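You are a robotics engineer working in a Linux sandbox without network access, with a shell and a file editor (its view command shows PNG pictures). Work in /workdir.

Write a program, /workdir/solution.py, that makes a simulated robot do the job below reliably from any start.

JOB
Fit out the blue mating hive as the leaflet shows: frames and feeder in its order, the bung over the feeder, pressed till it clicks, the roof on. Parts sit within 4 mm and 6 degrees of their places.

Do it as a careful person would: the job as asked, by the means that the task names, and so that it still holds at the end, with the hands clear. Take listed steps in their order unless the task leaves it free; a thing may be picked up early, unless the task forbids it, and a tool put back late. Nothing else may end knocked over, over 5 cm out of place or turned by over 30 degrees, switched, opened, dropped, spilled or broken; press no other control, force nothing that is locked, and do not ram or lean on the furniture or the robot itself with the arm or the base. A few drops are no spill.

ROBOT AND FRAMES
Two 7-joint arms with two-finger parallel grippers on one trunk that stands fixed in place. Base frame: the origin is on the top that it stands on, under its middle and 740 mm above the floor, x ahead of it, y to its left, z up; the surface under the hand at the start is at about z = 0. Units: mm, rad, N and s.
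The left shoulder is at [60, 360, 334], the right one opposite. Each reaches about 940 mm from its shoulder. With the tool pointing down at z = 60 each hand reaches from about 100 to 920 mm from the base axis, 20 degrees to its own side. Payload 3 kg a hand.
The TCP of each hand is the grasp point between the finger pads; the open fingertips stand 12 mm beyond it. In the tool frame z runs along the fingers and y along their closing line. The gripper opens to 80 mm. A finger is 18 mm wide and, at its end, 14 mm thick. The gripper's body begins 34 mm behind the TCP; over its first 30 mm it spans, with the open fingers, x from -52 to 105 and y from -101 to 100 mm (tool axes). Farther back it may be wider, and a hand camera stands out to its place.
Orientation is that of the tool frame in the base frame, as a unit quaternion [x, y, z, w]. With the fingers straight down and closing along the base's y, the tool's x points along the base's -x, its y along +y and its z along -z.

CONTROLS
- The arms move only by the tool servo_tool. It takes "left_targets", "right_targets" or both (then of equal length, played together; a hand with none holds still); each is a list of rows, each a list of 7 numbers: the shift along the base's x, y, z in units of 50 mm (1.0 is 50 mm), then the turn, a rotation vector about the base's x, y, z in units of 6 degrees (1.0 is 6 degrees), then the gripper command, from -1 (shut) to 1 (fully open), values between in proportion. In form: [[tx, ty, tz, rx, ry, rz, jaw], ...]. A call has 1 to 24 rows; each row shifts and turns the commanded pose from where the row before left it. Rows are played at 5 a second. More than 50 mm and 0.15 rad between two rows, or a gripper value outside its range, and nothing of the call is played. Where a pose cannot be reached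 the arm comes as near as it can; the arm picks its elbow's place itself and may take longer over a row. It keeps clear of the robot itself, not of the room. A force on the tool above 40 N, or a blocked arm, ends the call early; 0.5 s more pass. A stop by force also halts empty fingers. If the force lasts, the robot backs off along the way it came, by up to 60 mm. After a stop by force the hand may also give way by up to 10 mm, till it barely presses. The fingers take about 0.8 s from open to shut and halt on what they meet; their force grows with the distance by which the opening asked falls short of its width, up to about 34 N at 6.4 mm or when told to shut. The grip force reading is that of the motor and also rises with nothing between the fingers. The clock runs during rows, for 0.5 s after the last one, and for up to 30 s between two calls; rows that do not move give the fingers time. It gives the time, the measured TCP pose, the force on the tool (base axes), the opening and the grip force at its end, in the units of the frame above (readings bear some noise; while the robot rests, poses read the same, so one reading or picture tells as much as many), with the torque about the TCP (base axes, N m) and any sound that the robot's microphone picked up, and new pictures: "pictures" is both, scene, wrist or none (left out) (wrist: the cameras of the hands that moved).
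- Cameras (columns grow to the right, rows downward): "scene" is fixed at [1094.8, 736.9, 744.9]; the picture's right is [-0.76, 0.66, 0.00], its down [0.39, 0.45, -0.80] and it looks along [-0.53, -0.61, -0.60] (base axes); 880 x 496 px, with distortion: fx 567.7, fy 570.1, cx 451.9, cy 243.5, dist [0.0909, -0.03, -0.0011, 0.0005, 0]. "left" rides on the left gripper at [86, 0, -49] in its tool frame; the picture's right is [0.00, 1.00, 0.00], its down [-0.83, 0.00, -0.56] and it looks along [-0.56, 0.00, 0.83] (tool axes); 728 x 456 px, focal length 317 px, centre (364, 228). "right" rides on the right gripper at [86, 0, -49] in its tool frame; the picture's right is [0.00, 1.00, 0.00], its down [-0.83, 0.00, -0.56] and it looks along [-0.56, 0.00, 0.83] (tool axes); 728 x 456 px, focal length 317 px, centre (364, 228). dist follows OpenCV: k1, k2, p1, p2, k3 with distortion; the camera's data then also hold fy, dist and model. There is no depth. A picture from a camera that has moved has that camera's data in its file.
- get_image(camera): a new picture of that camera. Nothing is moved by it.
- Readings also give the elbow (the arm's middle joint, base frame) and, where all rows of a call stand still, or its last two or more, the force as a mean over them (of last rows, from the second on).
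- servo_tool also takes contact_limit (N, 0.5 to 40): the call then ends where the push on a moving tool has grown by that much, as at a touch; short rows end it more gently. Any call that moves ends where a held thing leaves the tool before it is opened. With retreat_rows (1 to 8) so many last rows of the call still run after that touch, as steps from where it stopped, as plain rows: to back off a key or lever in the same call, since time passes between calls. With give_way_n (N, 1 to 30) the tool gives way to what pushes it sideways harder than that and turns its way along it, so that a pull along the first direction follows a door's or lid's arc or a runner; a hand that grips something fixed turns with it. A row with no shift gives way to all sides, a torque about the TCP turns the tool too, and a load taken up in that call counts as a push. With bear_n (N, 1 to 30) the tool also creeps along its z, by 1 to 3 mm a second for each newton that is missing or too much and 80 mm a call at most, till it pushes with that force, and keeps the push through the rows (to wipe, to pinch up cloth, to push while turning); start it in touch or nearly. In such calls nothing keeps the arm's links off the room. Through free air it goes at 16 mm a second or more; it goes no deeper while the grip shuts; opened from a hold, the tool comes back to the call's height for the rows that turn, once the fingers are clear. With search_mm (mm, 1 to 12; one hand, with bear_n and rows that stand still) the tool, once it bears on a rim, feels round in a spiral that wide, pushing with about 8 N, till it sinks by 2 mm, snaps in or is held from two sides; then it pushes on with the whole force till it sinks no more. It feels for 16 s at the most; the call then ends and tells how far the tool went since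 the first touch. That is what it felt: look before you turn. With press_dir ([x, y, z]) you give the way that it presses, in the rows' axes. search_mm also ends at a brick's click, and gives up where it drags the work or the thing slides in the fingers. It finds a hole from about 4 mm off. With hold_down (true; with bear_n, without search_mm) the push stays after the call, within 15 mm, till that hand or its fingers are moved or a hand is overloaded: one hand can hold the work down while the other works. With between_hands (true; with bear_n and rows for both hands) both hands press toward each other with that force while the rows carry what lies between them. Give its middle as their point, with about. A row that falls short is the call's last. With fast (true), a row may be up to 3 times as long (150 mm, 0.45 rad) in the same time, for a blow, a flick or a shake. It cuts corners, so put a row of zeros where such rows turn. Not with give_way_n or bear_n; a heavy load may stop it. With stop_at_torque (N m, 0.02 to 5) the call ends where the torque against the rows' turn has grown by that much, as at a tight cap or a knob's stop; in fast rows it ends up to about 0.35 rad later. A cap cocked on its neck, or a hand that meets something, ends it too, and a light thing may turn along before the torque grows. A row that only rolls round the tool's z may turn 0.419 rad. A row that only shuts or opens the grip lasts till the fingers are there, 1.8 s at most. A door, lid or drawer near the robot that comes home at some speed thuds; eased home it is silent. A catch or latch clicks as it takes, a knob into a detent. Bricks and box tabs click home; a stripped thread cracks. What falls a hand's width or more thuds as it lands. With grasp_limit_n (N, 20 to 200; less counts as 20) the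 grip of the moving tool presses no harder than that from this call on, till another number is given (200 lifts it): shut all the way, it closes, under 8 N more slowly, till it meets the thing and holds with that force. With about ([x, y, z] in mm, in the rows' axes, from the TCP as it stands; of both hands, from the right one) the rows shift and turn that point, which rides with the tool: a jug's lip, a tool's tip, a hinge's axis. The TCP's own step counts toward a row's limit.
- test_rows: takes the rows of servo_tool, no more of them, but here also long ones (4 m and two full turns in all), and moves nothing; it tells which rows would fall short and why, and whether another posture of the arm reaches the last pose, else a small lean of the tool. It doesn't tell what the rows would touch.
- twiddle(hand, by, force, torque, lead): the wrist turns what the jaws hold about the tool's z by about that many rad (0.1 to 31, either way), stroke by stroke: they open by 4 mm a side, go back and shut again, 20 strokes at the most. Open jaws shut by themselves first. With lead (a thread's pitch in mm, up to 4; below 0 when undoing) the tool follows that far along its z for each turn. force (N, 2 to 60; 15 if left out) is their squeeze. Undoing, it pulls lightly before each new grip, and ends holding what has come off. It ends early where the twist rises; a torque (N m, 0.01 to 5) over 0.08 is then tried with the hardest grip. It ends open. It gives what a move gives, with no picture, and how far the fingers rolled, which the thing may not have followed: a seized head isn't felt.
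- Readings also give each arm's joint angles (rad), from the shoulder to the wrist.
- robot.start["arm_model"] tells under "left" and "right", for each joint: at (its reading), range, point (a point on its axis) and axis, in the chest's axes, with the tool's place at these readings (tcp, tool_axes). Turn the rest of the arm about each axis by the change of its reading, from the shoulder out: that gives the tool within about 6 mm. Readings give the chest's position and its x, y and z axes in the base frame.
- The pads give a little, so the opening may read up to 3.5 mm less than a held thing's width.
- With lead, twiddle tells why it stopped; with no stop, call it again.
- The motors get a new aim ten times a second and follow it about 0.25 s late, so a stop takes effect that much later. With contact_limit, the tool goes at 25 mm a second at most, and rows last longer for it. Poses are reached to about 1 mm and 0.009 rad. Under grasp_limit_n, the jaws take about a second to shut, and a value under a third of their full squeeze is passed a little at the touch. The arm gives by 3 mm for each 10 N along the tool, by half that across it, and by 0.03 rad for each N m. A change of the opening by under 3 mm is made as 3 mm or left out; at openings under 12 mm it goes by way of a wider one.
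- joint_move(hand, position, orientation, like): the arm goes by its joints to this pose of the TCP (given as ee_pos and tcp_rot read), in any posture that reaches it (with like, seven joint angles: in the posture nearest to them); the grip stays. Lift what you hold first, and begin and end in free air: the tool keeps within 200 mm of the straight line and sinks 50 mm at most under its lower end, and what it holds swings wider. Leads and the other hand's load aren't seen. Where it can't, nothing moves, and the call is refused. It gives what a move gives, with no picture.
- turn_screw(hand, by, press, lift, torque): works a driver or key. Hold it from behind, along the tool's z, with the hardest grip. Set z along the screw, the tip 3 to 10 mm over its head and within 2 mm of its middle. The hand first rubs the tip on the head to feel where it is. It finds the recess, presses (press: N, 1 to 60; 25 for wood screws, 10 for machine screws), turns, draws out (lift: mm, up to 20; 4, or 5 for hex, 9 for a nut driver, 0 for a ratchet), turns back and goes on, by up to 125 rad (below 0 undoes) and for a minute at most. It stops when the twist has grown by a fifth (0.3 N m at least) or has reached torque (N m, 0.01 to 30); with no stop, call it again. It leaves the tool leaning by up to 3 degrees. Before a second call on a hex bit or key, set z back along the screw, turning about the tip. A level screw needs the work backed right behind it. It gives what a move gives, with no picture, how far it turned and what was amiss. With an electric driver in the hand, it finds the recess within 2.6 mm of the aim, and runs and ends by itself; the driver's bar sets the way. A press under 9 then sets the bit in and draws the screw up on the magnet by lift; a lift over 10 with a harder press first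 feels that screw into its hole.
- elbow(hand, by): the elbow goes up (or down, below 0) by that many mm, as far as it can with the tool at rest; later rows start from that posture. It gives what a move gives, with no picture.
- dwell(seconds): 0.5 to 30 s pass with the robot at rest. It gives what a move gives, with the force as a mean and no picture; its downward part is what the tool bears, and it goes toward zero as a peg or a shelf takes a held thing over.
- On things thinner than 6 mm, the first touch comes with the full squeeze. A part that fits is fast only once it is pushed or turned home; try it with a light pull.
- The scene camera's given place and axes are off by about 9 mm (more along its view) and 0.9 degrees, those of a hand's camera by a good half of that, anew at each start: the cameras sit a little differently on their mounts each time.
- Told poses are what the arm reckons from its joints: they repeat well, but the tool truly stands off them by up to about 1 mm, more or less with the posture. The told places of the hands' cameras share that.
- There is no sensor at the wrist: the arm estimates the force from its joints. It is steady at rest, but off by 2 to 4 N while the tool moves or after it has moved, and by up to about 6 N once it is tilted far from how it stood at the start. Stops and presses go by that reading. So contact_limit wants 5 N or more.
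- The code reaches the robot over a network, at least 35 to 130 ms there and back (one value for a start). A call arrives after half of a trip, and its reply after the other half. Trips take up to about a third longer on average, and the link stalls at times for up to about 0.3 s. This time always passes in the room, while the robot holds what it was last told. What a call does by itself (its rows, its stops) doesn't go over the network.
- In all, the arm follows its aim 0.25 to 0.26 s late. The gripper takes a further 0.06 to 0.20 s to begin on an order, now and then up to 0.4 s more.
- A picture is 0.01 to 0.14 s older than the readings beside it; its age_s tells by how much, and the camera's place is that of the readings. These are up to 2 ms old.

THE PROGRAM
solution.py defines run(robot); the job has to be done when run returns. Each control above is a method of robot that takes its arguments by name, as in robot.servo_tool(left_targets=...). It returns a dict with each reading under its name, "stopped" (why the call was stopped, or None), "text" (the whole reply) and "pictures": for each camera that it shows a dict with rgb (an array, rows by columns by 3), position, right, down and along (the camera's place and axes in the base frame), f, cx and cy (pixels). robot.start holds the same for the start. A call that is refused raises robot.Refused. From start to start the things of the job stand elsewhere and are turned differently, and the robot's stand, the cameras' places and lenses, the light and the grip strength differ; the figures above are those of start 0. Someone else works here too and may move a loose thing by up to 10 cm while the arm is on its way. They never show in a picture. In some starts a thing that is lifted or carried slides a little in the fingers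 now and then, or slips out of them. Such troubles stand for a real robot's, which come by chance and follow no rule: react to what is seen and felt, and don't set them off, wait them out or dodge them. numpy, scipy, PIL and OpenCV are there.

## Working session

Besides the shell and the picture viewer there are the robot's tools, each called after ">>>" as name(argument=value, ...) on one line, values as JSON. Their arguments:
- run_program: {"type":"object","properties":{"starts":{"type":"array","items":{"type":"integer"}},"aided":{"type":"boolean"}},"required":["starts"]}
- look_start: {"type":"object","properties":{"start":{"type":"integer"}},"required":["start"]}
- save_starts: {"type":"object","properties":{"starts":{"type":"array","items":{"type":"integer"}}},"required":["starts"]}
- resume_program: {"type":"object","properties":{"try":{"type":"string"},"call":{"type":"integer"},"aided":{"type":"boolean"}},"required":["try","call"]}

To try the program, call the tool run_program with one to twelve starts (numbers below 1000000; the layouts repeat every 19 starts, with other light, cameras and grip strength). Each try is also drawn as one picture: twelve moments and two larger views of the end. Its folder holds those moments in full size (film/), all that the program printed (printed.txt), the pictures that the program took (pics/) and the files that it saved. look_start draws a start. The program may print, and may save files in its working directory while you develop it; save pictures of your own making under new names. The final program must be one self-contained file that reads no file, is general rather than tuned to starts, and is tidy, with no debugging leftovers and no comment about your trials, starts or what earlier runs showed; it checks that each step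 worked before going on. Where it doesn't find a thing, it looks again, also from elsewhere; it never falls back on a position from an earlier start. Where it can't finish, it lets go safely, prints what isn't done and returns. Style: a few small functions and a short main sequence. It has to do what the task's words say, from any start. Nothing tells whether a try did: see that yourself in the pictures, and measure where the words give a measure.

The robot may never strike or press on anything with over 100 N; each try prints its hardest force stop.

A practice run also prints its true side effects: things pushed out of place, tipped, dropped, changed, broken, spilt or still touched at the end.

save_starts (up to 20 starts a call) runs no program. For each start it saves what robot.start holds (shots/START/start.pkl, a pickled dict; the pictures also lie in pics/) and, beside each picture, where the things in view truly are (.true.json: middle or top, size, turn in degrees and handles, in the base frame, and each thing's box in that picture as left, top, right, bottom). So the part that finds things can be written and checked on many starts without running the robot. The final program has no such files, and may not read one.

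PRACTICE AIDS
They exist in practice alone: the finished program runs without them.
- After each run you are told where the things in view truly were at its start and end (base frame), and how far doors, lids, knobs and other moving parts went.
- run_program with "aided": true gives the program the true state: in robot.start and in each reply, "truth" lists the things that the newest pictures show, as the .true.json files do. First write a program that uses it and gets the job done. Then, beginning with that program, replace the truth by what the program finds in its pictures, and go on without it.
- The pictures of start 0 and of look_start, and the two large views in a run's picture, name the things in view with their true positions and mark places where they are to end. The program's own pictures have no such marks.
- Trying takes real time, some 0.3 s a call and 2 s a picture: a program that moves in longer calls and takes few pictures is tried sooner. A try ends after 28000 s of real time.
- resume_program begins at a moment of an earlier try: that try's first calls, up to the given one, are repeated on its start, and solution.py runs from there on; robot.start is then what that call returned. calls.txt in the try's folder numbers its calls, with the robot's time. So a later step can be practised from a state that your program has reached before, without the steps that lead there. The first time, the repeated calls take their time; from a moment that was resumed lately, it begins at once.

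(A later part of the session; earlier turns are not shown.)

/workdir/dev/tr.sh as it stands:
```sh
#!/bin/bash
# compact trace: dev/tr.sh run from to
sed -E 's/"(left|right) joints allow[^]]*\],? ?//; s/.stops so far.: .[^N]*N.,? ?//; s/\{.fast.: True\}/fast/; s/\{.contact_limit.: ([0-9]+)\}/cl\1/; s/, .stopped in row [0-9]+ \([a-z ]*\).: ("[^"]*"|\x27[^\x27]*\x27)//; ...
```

```bash
cd /workdir && python3 v/t58.py 018_start72,018_start69,018_start67,018_start78,018_start73,018_start74 9 7 | cut -c1-140
```

```text
== 018_start72 cage
  #209 confi 0.91 [651 -33  47] tilt 1 | true [([651, -33, 46], 175, 0)]
       #211 t582 take>feel l8 [651.2 -32.2 81.0 -95.4 0.7 0.2] w 31.9 
       #212 t583 take>fingers l1 [651.2 -32.2 80.8 -95.4 0.7 0.2] w 12.2 
    DROP at row 2 of 19
    #252 the queen cage is not to be seen.
  #271 track 0.63 [417 524  96] tilt 0 | true [([1535, -31, -730], -58, 85)]
  #273 confi 0.71 [412 523  44] tilt 5 | true [([1535, -31, -730], -58, 85)]
    #273 the queen cage cannot be taken.
  #289 track 0.63 [422 520  87] tilt 13 | true [([1535, -31, -730], -58, 85)]
    #289 the queen cage cannot be taken.
  #305 track 0.67 [424 520  87] tilt 13 | true [([1535, -31, -730], -58, 85)]
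    #305 the queen cage cannot be taken.
  #333 track 0.69 [379 517  88] tilt 14 | true [([1535, -31, -730], -58, 85)]
    #333 the queen cage cannot be taken.
  #349 track 0.62 [377 517  87] tilt 14 | true [([1535, -31, -730], -58, 85)]
    #349 the queen cage cannot be taken.
  #360 track 0.66 [561 -51  40] tilt 0 | true [([1535, -31, -730], -58, 85)]
  #363 confi 0.71 [565 -48  40] tilt 0 | true [([1535, -31, -730], -58, 85)]
== 018_start69 cage
  #166 confi 0.89 [662  17  46] tilt 0 | true [([662, 17, 46], -134, 0)]
       #168 t614 take>feel l8 [662.9 17.1 80.8 -44.1 0.1 -0.3] w 31.8 
       #169 t615 take>fingers l1 [662.9 17.1 80.8 -44.0 0.1 -0.1] w 12.2 
    DROP at row 3 of 16
  #190 track 0.68 [477 438  94] tilt 14 | true [([631, -305, -730], 128, 85)]
  #192 confi 0.73 [476 422  47] tilt 0 | true [([631, -305, -730], 128, 85)]
    #192 the queen cage cannot be taken.
  #208 track 0.67 [477 439  94] tilt 14 | true [([631, -305, -730], 128, 85)]
  #210 confi 0.72 [476 422  47] tilt 0 | true [([631, -305, -730], 128, 85)]
    #210 the queen cage cannot be taken.
  #226 track 0.65 [453 439  96] tilt 14 | true [([631, -305, -730], 128, 85)]
  #228 confi 0.80 [454 422  47] tilt 0 | true [([631, -305, -730], 128, 85)]
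    #228 the queen cage cannot be taken.
  #260 track 0.64 [410 444  96] tilt 1 | true [([631, -305, -730], 128, 85)]
  #262 confi 0.80 [401 444  96] tilt 1 | true [([631, -305, -730], 128, 85)]
== 018_start67 cage
  #138 confi 0.89 [626 -16  47] tilt 1 | true [([627, -17, 46], 17, 0)]
       #140 t368 take>feel l8 [626.8 -15.8 81.0 -72.6 0.4 -0.0] w 31.6 
       #141 t369 take>fingers l1 [626.9 -16.0 81.3 -72.6 0.5 0.1] w 12.1 
    DROP at row 1 of 18
  #151 track 0.95 [629 -17  44] tilt 1 | true [([629, -18, 46], 17, 0)]
  #154 confi 0.90 [629 -18  46] tilt 1 | true [([629, -18, 46], 17, 0)]
       #156 t429 take>feel l7 [629.2 -18.4 79.7 -73.0 -0.9 -0.2] w 32.0 
       #157 t430 take>fingers l1 [629.1 -18.4 79.6 -73.0 -0.8 0.3] w 12.1 
       #162 t445 insert>set_down>feel l11 [627.0 -17.5 80.4 -74.7 0.9 0.2] w 12.1 
  #166 confi 0.89 [626 -14  46] tilt 1 | true [([627, -14, 46], 15, 0)]
       #168 t454 take>feel l7 [626.3 -15.0 81.2 -75.0 0.7 -0.1] w 32.4 
       #169 t455 take>fingers l1 [626.3 -14.9 81.2 -75.0 0.8 -0.1] w 12.1 
    DROP at row 3 of 18
  #179 track 0.88 [711 -95   8] tilt 90 | true [([711, -95, 7], -7, 90)]
  #181 confi 0.79 [712 -96   7] tilt 91 | true [([711, -95, 7], -7, 90)]
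       #183 t510 ^take>feel r7 [ 744.7 -104.1 8.2 -14.0 5.4 0.1] w 51.9 
       #184 t511 ^take>fingers r1 [ 744.7 -104.0 8.3 -14.0 5.4 0.1] w 33.1 
       #187 t519 ^set_down>feel r11 [636.2 104.4 24.8 -45.3 -0.2 0.1] w 33.1 
  #194 track 0.86 [612 129  20] tilt 85 | true [([612, 129, 20], 135, 85)]
  #196 confi 0.76 [612 129  20] tilt 82 | true [([612, 129, 20], 135, 85)]
       #198 t570 ^take>feel l8 [635.0 105.2 29.2 -46.0 32.1 0.1] w 51.9 
       #199 t572 ^take>fingers l1 [634.6 105.5 29.3 -46.2 32.4 -0.3] w 33.1 
       #203 t583 ^set_down>feel l11 [ 614.8 177.4 86.2 -120.1 -49.9 0.1] w 33.1 
  #209 track 0.99 [615 174  49] tilt 1 | true [([615, 174, 46], 60, 0)]
  #211 confi 0.88 [614 174  47] tilt 1 | true [([615, 174, 46], 60, 0)]
       #213 t624 take>feel l8 [614.3 174.9 80.1 -29.5 0.6 0.1] w 32.0 
       #214 t626 take>fingers l1 [614.4 174.7 80.4 -29.5 0.7 -0.3] w 12.1 
== 018_start78 cage
  #159 confi 0.86 [ 651 -332   47] tilt 0 | true [([649, -331, 46], 85, 0)]
       #161 t456 take>feel r8 [ 650.5 -331.6 81.8 175.5 0.2 -0.2] w 32.4 
       #162 t457 take>fingers r1 [ 650.5 -331.6 81.8 175.5 0.2 -0.2] w 12.4 
    DROP at row 3 of 16
  #171 track 0.89 [ 648 -367   18] tilt 85 | true [([648, -367, 20], 86, 85)]
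  #173 confi 0.80 [ 648 -367   19] tilt 84 | true [([648, -367, 20], 86, 85)]
       #175 t505 ^take>feel r8 [ 645.2 -399.6 24.7 85.2 1.5 0.2] w 52.0 
       #176 t506 ^take>fingers r1 [ 645.2 -399.6 24.9 85.2 1.5 0.2] w 33.4 
       #179 t515 ^set_down>feel r11 [ 636.0 -169.5 24.7 135.1 -0.3 0.1] w 33.4 
  #185 track 0.89 [ 612 -146   19] tilt 85 | true [([612, -146, 20], 135, 85)]
  #187 confi 0.74 [ 612 -146   19] tilt 85 | true [([612, -146, 20], 135, 85)]
       #189 t562 ^take>feel r7 [ 635.1 -169.5 26.6 -45.8 35.1 -0.1] w 52.0 
       #190 t564 ^take>fingers r1 [ 635.2 -169.5 26.6 -45.5 35.1 0.0] w 33.4 
       #194 t577 ^set_down>feel r11 [ 613.5 -150.2 83.2 90.5 -50.2 -0.4] w 33.4 
  #200 track 0.91 [ 614 -145   43] tilt 0 | true [([613, -146, 46], -90, 0)]
  #203 confi 0.85 [ 614 -146   47] tilt 0 | true [([613, -146, 46], -90, 0)]
       #205 t621 take>feel l7 [ 612.8 -146.5 80.9 179.1 0.1 -0.3] w 31.7 
       #206 t623 take>fingers l1 [ 613.1 -145.8 80.6 179.1 0.2 -0.3] w 12.4 
    #211 the left arm was held up.
       #213 t642 put_back>set_down>feel l11 [ 613.1 -146.6 84.7 178.9 -0.0 0.0] w 12.2 
  #222 track 0.92 [ 613 -146   44] tilt 0 | true [([613, -147, 46], -91, 0)]
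  #225 confi 0.90 [ 613 -146   46] tilt 0 | true [([613, -147, 46], -91, 0)]
== 018_start73 cage
  #236 confi 0.81 [ 580 -244   49] tilt 0 | true [([583, -245, 50], 84, 0)]
       #238 t794 take>feel r8 [ 580.9 -244.8 82.9 174.0 -0.1 0.1] w 32.3 
       #239 t795 take>fingers r1 [ 580.9 -244.8 82.8 174.0 -0.1 0.1] w 12.3 
    DROP at row 2 of 16
  #250 track 0.85 [ 514 -249   61] tilt 111 | true [([514, -249, 61], -4, 110)]
    #250 the queen cage cannot be taken.
  #258 track 0.91 [ 514 -249   61] tilt 111 | true [([514, -249, 61], -4, 110)]
    #258 the queen cage cannot be taken.
  #266 track 0.91 [ 514 -249   61] tilt 112 | true [([514, -249, 61], -4, 110)]
    #266 the queen cage cannot be taken.
  #274 track 0.87 [ 514 -249   62] tilt 112 | true [([514, -249, 61], -4, 110)]
    #274 the queen cage cannot be taken.
  #282 track 0.88 [ 514 -249   62] tilt 112 | true [([514, -249, 61], -4, 110)]
    #282 the queen cage cannot be taken.
  #290 track 0.83 [ 514 -249   61] tilt 112 | true [([514, -249, 61], -4, 110)]
    #290 the queen cage cannot be taken.
  #298 track 0.87 [ 514 -249   61] tilt 112 | true [([514, -249, 61], -4, 110)]
    #298 the queen cage cannot be taken.
  #306 track 0.88 [ 514 -249   61] tilt 112 | true [([514, -249, 61], -4, 110)]
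== 018_start74 cage
  #146 confi 0.87 [ 641 -245   46] tilt 0 | true [([641, -244, 46], -159, 0)]
       #148 t399 take>feel r7 [ 641.9 -245.0 81.1 110.7 0.2 -0.1] w 32.0 
       #149 t400 take>fingers r1 [ 641.9 -245.0 81.1 110.7 0.2 -0.1] w 12.2 
    DROP at row 1 of 18
  #160 track 0.93 [ 641 -247   47] tilt 1 | true [([642, -247, 46], -160, 0)]
  #162 confi 0.88 [ 642 -248   46] tilt 0 | true [([642, -247, 46], -160, 0)]
       #164 t460 take>feel r7 [ 641.6 -247.6 80.8 109.8 0.5 0.1] w 32.6 
       #165 t461 take>fingers r1 [ 641.7 -247.8 80.7 110.0 0.5 0.1] w 12.2 
       #170 t475 insert>set_down>feel r11 [ 641.4 -244.6 80.7 109.6 0.1 -0.8] w 12.2 
  #174 confi 0.85 [ 642 -244   46] tilt 0 | true [([642, -243, 46], -160, 0)]
       #176 t485 take>feel r8 [ 641.5 -243.2 79.3 109.6 0.3 0.1] w 32.2 
       #177 t487 take>fingers r1 [ 641.5 -243.2 79.3 109.6 0.3 0.1] w 12.2 
    DROP at row 2 of 18
  #188 track 0.95 [ 642 -243   46] tilt 0 | true [([642, -244, 46], -161, 0)]
  #190 confi 0.90 [ 642 -244   47] tilt 1 | true [([642, -244, 46], -161, 0)]
       #192 t544 take>feel r7 [ 641.9 -243.8 80.3 109.4 -1.0 -0.0] w 32.2 
       #193 t545 take>fingers r1 [ 641.9 -243.8 80.3 109.4 -1.0 -0.0] w 12.2 
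```

```bash
cd /workdir && python3 v/t58.py 018_start72,018_start69,018_start67,018_start78,018_start74 10 5 | cut -c1-140
```

```text
== 018_start72 bung
  #368 confi 0.82 [499 -45  32] tilt 0 | true [([499, -45, 32], 87, 0)]
       #370 t1370 take>feel l8 [499.5 -45.3 41.9 179.5 -0.3 -0.2] w 51.6 
       #371 t1372 take>fingers l1 [499.7 -45.2 42.0 179.5 -0.3 -0.2] w 32.8 
    DROP at row 1 of 19
  #411 track 0.71 [447 -69  74] tilt 53 | true [([450, -29, 12], 86, 5)]
  #449 track 0.73 [447 -69  73] tilt 53 | true [([450, -29, 12], 86, 5)]
  #487 track 0.65 [448 -68  69] tilt 51 | true [([450, -29, 12], 86, 5)]
  #490 confi 0.68 [445 -68  67] tilt 51 | true [([450, -29, 12], 86, 5)]
       #492 t2113 ^take>feel l8 [443.2 -70.9 69.9 53.6 2.1 -0.1] w 53.9 
       #493 t2115 ^take>fingers l1 [443.3 -70.8 69.9 53.2 2.1 -0.1] w 0.0 
    #495 the fingers missed the bung.
  #532 track 0.65 [448 -67  68] tilt 51 | true [([450, -29, 12], 86, 5)]
  #535 confi 0.74 [445 -67  65] tilt 54 | true [([450, -29, 12], 86, 5)]
== 018_start69 bung
  #303 confi 0.95 [496  -1  33] tilt 0 | true [([496, -2, 32], 88, 0)]
       #305 t1276 take>feel l8 [495.6 -2.0 44.6 -33.6 -0.1 0.1] w 51.8 
       #306 t1277 take>fingers l1 [495.9 -1.8 44.3 -33.6 0.1 0.2] w 32.6 
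    DROP at row 1 of 17
  #316 track 0.84 [514 -42  30] tilt 99 | true [([513, -43, 29], 106, 97)]
    #316 the bung cannot be taken.
  #324 track 0.81 [514 -42  30] tilt 98 | true [([513, -43, 29], 106, 97)]
    #324 the bung cannot be taken.
  #332 track 0.80 [513 -42  31] tilt 98 | true [([513, -43, 29], 106, 97)]
    #332 the bung cannot be taken.
  #340 track 0.80 [513 -42  31] tilt 98 | true [([513, -43, 29], 106, 97)]
    #340 the bung cannot be taken.
  #348 track 0.80 [514 -42  32] tilt 98 | true [([513, -43, 29], 106, 97)]
    #348 the bung cannot be taken.
  #356 track 0.81 [514 -43  32] tilt 97 | true [([513, -43, 29], 106, 97)]
== 018_start67 bung
  #227 confi 0.93 [457 -32  32] tilt 0 | true [([457, -31, 32], 93, 0)]
       #229 t668 take>feel l7 [457.0 -31.6 44.6 2.6 0.0 -0.1] w 52.3 
       #230 t670 take>fingers l1 [457.1 -31.5 44.5 2.6 0.0 -0.1] w 32.8 
    DROP at row 3 of 17
  #240 track 0.80 [ 343 -220   16] tilt 0 | true [([342, -221, 12], -69, 6)]
  #243 confi 0.86 [ 341 -221   14] tilt 0 | true [([342, -221, 12], -69, 6)]
       #245 t738 take>feel l8 [ 341.0 -220.8 36.3 -2.4 -0.0 -0.3] w 51.5 
    #246 something is in the way of the bung.
  #253 track 0.90 [ 342 -221   15] tilt 1 | true [([342, -221, 12], -69, 6)]
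  #256 confi 0.86 [ 341 -221   14] tilt 1 | true [([342, -221, 12], -69, 6)]
       #258 t802 take>feel l8 [ 341.9 -220.9 27.8 -1.9 0.5 -0.1] w 51.5 
       #259 t804 take>fingers l1 [ 341.4 -220.8 27.8 -1.8 -0.1 0.1] w 32.8 
       #264 t820 insert>set_down>feel l11 [458.1 -32.2 52.5 -86.9 4.8 0.0] w 32.8 
  #268 confi 0.86 [457 -31  33] tilt 0 | true [([457, -31, 32], -152, 0)]
       #270 t845 take>feel l7 [457.4 -31.1 44.7 -86.9 -0.2 -0.0] w 51.5 
       #271 t847 take>fingers l1 [457.4 -31.2 44.5 -86.9 -0.2 0.2] w 32.4 
    DROP at row 3 of 17
  #280 track 0.94 [477  61  14] tilt 0 | true [([478, 61, 11], -124, 0)]
    #280 the bung cannot be taken.
  #286 track 0.91 [477  61  14] tilt 0 | true [([478, 61, 11], -124, 0)]
  #289 confi 0.89 [478  61  12] tilt 0 | true [([478, 61, 11], -124, 0)]
       #291 t930 take>feel r8 [477.4 60.9 25.5 91.7 -14.8 -0.2] w 51.9 
       #292 t932 take>fingers r1 [477.3 60.9 25.6 91.7 -14.8 -0.2] w 32.4 
    #304 the right arm was held up.
  #311 track 0.98 [381 326 163] tilt 0 | true [([381, 325, 162], -95, 0)]
  #313 confi 0.94 [380 326 163] tilt 0 | true [([381, 325, 162], -95, 0)]
       #315 t1009 take>feel l8 [380.0 325.8 174.6 -29.5 0.0 0.1] w 51.5 
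       #316 t1010 take>fingers l1 [380.0 325.9 174.6 -30.1 0.0 0.1] w 32.4 
    #320 the bung does not find its seat.
  #330 track 0.75 [487  65 155] tilt 28 | true [([487, 65, 155], -68, 29)]
== 018_start78 bung
  #327 confi 0.86 [ 485 -343   32] tilt 0 | true [([486, -342, 32], 96, 0)]
       #329 t1034 take>feel r8 [ 485.4 -342.5 44.1 60.2 0.2 -0.1] w 52.0 
       #330 t1035 take>fingers r1 [ 485.4 -342.4 44.2 60.2 0.2 -0.1] w 32.6 
    DROP at row 0 of 17
  #339 track 0.69 [ 509 -379   20] tilt 53 | true [([507, -378, 28], -1, 103)]
    #339 the bung cannot be taken.
  #345 track 0.66 [ 507 -384   30] tilt 37 | true [([507, -378, 28], -1, 103)]
  #347 confi 0.73 [ 508 -382   27] tilt 40 | true [([507, -378, 28], -1, 103)]
       #349 t1106 take>feel r8 [ 506.8 -373.0 50.1 -89.5 -11.2 0.4] w 52.0 
    #350 something is in the way of the bung.
  #356 track 0.70 [ 507 -384   30] tilt 39 | true [([507, -378, 28], -1, 103)]
  #358 confi 0.80 [ 506 -380   28] tilt 40 | true [([507, -378, 28], -1, 103)]
       #360 t1142 take>feel r7 [ 503.1 -372.1 73.8 -62.7 -9.3 -0.2] w 51.8 
    #361 something is in the way of the bung.
  #367 track 0.65 [ 507 -384   32] tilt 39 | true [([507, -378, 28], -1, 103)]
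== 018_start74 bung
  #207 confi 0.90 [ 479 -259   33] tilt 0 | true [([477, -261, 32], 91, 0)]
       #209 t591 take>feel l7 [ 479.2 -259.5 45.2 -149.4 -0.3 0.4] w 52.0 
       #210 t593 take>fingers l1 [ 479.2 -259.4 44.7 -149.4 -0.3 0.3] w 32.6 
    DROP at row 1 of 17
  #220 track 0.66 [ 506 -315   27] tilt 64 | true [([505, -309, 27], 8, 84)]
    #220 the bung cannot be taken.
  #228 track 0.77 [ 505 -316   29] tilt 97 | true [([505, -309, 27], 8, 84)]
    #228 the bung cannot be taken.
  #236 track 0.80 [ 505 -316   29] tilt 96 | true [([505, -309, 27], 8, 84)]
    #236 the bung cannot be taken.
  #244 track 0.81 [ 505 -316   30] tilt 93 | true [([505, -309, 27], 8, 84)]
    #244 the bung cannot be taken.
  #252 track 0.84 [ 505 -315   29] tilt 93 | true [([505, -309, 27], 8, 84)]
    #252 the bung cannot be taken.
  #260 track 0.85 [ 505 -315   29] tilt 94 | true [([505, -309, 27], 8, 84)]
```

```bash
cd /workdir && W=200 dev/tr.sh 018_start67 294 305 | grep -v "PIC\|line_up\|rel "; W=200 dev/tr.sh 017_start67 222 236 | grep  "press"; W=200 dev/tr.sh 017_start73 222 246 | grep  "press"; cat v/t32.py; ls runs/018_start72/pics | wc -l
```

```text
#294 t938 insert>insert>travel r16 [380 326.5 224.4 119.7 -14.8 -0.2] F [-0.6 -0.9 0.7] w 32.4 
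#296 t940 insert>insert>move r3 [380.1 326.1 195.1 120.2 -13.9 -0.2] F [-0.8 -0.9 -0.2] w 32.4 
#298 t941 insert>insert>enter_straight>move r2 [381.2 326.5 192.3 120.1 -13.4 0.2] F [-0.7 -0.2 -0.2] w 32.4 
#299 t944 insert>insert>enter_straight>feel r9 cl8 [381.3 325.8 177.7 120 -13.5 0.1] F [-0.6 -0.5 2.8] w 32.4 
#300 t945 insert>insert>enter_straight>feel r2 cl9 [381.3 325.3 177.5 119.7 -13.8 -0.1] F [-0.2 -0.6 6.9] w 32.4 
#301 t946 insert>insert>enter_straight>feel r2 cl12 [381.5 325.9 177.3 120 -13.6 0] F [-1.9 -3.1 11.3] w 32.4 
#302 t948 press r8 {'bear_n': 30, 'press_dir': [0, 0, -1]} [380.8 326.4 172.4 120.1 -13.6 -0.1] F [-6.2 -10.1 27] w 32.4 {'heard': 'snap'}
#303 t950 press>let_go>release>fingers r1 [381 326 172.3 120.1 -13.6 -0.1] F [-0.3 -0.8 0.2] w 52.3 
#304 t952 press>let_go>move r4 [382 323.5 226.3 119.9 -13.2 0.2] F [-0.1 -0.6 0] w 52.3 
 !! Trying again, as the right arm was held up.
#305 t958 refresh>look_down>use>park>travel r21 fast [319.2 -599.7 429.1 2.5 -0.2 -0.1] F [-1.1 -0.1 0.3] w 52.3 
#226 t398 press l8 {'bear_n': 30, 'press_dir': [0, 0, -1]} [386.3 327.8 172 29.2 0.4 -0.1] F [-8.2 -1.3 28.2] w 32.4 {'heard': 'snap'}
#227 t399 press>let_go>release>fingers l1 [386.1 327.8 171.8 29.2 0.4 0] F [1 1.8 0.5] w 52.6 
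#228 t401 press>let_go>move l4 [385.3 328.3 231.9 29.2 0.4 0] F [-0.8 0.9 -0.4] w 52.6 
#232 t423 press l8 {'bear_n': 30, 'press_dir': [0, 0, -1]} [382.9 77.2 170.7 -57.5 -0.1 0.2] F [0.9 -0.1 -0.6] w 32.9 {'stopped': 'r8 the force on the tool passed its limit at 40 N (the readings are f
#233 t424 press>let_go>release>fingers l1 [382.9 77.3 170.7 -57.5 -0.2 0.1] F [0.8 -0.7 -2.3] w 51.9 
#234 t425 press>let_go>move l4 [383.2 77.4 240.5 -57.4 -0.3 0.2] F [0.3 -0.1 -2.3] w 51.9 
exec(open('dev/dv.py').read())
def sheet(run,ns,crop=None,sc=1):
    V=runviews(run); ims=[]
    for n in ns:
        im=show(V[n],sc)
        if crop: im=im[crop[2]*sc:crop[3]*sc,crop[0]*sc:crop[1]*sc].copy()
        cv2.putText(im,str(n),(4,16),0,.6,(0,255,0),2); ims.append(im)
        print(n,[(t['name'][:8],t['centre'],t['yaw'],t['tilt']) for t in V[n].truth or [] if any(w in t['name'] for w in WANT)])
    return ims
if __name__=='__main__':
    WANT=sys.argv[3].split(',') if len(sys.argv)>3 else []
    cv2.imwrite('v/a.png',flow(sheet(sys.argv[1],[int(n) for n in sys.argv[2].split(',')],eval(sys.argv[4]) if len(sys.argv)>4 else None),1500))
694
```

```bash
cd /workdir; wc -l src/*.py; cat src/s4_arm.py
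```

```text
  178 src/s1_geom.py
  219 src/s2_parts.py
  220 src/s3_see.py
  121 src/s4_arm.py
  577 src/s5_job.py
 1315 total


# ---------------------------------------------------------------- moving

class Arm:
    """One arm with its camera. All moves start from T, the pose that it last read."""

    def __init__(self, robot, name):
        self.robot, self.name, self.side = robot, name, 1 if name == 'left' else -1
        self.shoulder = np.array([60, 360 * self.side, 334])
        self.jaw, self.load, self.handle, self.clicked = 1., None, None, False
        self.read(robot.start)
        picture = robot.start['pictures'][name]
        eye = pose(*picture['position'])
        eye[:3, :3] = Rotation.from_matrix(np.transpose([picture[k] for k in ('right', 'down', 'along')])).as_matrix()
        self.mount, self.slack = inv(self.T) @ eye, (8, .6)

    def read(self, reply):
        self.reply, self.opening = reply, reply[f'{self.name}_gripper_width']
        self.clicked |= any(sound in str(reply.get('heard')) for sound in ('snap', 'click'))
        self.T = pose(*reply[f'{self.name}_ee_pos'])
        self.T[:3, :3] = Rotation.from_quat(reply[f'{self.name}_tcp_rot']).as_matrix()

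    def look(self):
        picture = self.robot.get_image(camera=self.name)['pictures'][self.name]
        return View(picture, self.T, self.mount, self.opening, self.slack)

    def bearing(self, point):
        return np.degrees(np.arctan2(point[1] - self.shoulder[1], point[0] - self.shoulder[0]))

    def easy_yaw(self, point):
        """The yaw that puts the last joint in the middle of its range."""
        return self.bearing(point) - 45 * self.side

    def ease(self, T):
        """How far a pose lies within the arm's reach (mm) and the wrist's range (degrees)."""
        x, y, z = apply(inv(T), self.shoulder)
        span = np.hypot(np.hypot(x, y) - 88, z + 207)
        return min(708 - span, span - 185, 160 - abs(wrap(tool_angles(T)[0] - self.easy_yaw(T[:3, 3]))))

    def wrist(self, T):
        """Points on the wrist, which stands out from the tool's axis toward the shoulder."""
        x, y, _ = apply(inv(T), self.shoulder)
        return apply(T @ pose(z=-207, yaw=np.degrees(np.arctan2(y, x))), WRIST.points)

    def aimed(self, target, distance, yaw, lean):
        """The pose from which the camera looks at a point."""
        T = tool(0, 0, 0, yaw, lean)
        T[:3, 3] = target - apply(T @ self.mount, [0, 0, distance])
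        return T

    def line(self, start, goal, step, turn=8.):
        """Poses from start to goal; large turns go the way that the wrist can follow."""
        first, last = tool_angles(start), tool_angles(goal)
        change = wrap(last[0] - first[0])
        if abs(change) > 15:
            now = self.bearing(self.T[:3, 3]) + self.side * np.degrees(self.reply[f'{self.name}_joint angles'][6])
            easy = self.easy_yaw(goal[:3, 3])
            change = easy + wrap(last[0] - easy) - now - wrap(first[0] - now)
        begin = np.r_[start[:3, 3], first]
        way = np.r_[goal[:3, 3] - start[:3, 3], change, last[1:] - first[1:]]
        count = int(max(norm(way[:3]) / step, abs(way[3:]).sum() / turn)) + 1
        return [tool(*(begin + way * k / count)) for k in range(1, count + 1)]

    def play(self, poses, **options):
        """Goes through the poses; tells whether nothing stopped it."""
        rows = [[*(step_between(A, B) / np.repeat((50, 6), 3)).tolist(), self.jaw]
                for A, B in zip([self.T, *poses], poses)]
        for k in range(0, len(rows), 24):
            self.read(self.robot.servo_tool(**{f'{self.name}_targets': rows[k:k + 24]}, **options))
            if self.load and self.opening < self.handle.width - 4:
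                part, self.load = self.load, None
                part.put(part.T)
                part.astray = True
                raise Setback(f'the {part.name} slipped out')
            if self.reply['stopped']:
                return False
        return True

    def follow(self, poses, **options):
        if not self.play([*poses, poses[-1]], **options) or not close(self.T, poses[-1], 15, 5):
            raise Setback(f'the {self.name} arm was held up')

    def move(self, goal, step=30):
        self.follow(self.line(self.T, goal, step))

    def feel(self, goal, step, force=9):
        """Moves in short steps till the goal or a touch; tells how far it is from the goal."""
        self.play(self.line(self.T, goal, step), contact_limit=force)
        return norm(goal[:3, 3] - self.T[:3, 3])

    def set_opening(self, opening):
        self.jaw = opening / 40 - 1

    def fingers(self, opening):
        self.set_opening(opening)
        self.play([self.T])

    def travel(self, goal, kit):
        """Goes up, across at the least height that clears all things, and down."""
        part = self.load
        load = [apply(part.local @ pose(z=-z), np.r_[part.shape.points, part.shape.corners])
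                for z in (0, .7 * part.droop)] if part else []
        points = np.vstack([HAND.points, finger_points(self.opening), *load])
        sweep = [self.T, *self.line(self.T, goal, 18, 6)]

        def over(poses, height):
            return [raised(T, max(0, height - T[2, 3])) for T in poses]

        def clear(height):
            swept = np.vstack([np.r_[apply(T, points), self.wrist(T)] for T in over(sweep, height)])
            return swept[:, 2].min() > 22 and kit.room(swept, part) > 16

        step, turn = (45, 8) if part else (60, 14)
        across = over([self.T, *self.line(self.T, goal, step, turn)], bisect(range(500), False, key=clear))
        self.follow([*self.line(self.T, across[0], step), *across, across[-1], *self.line(across[-1], goal, 35)],
                    fast=not part)


def finger_points(opening):
    return np.vstack([apply(pose(yaw=turn) @ pose(y=opening / 2), FINGERTIP.points) for turn in (0, 180)])
```

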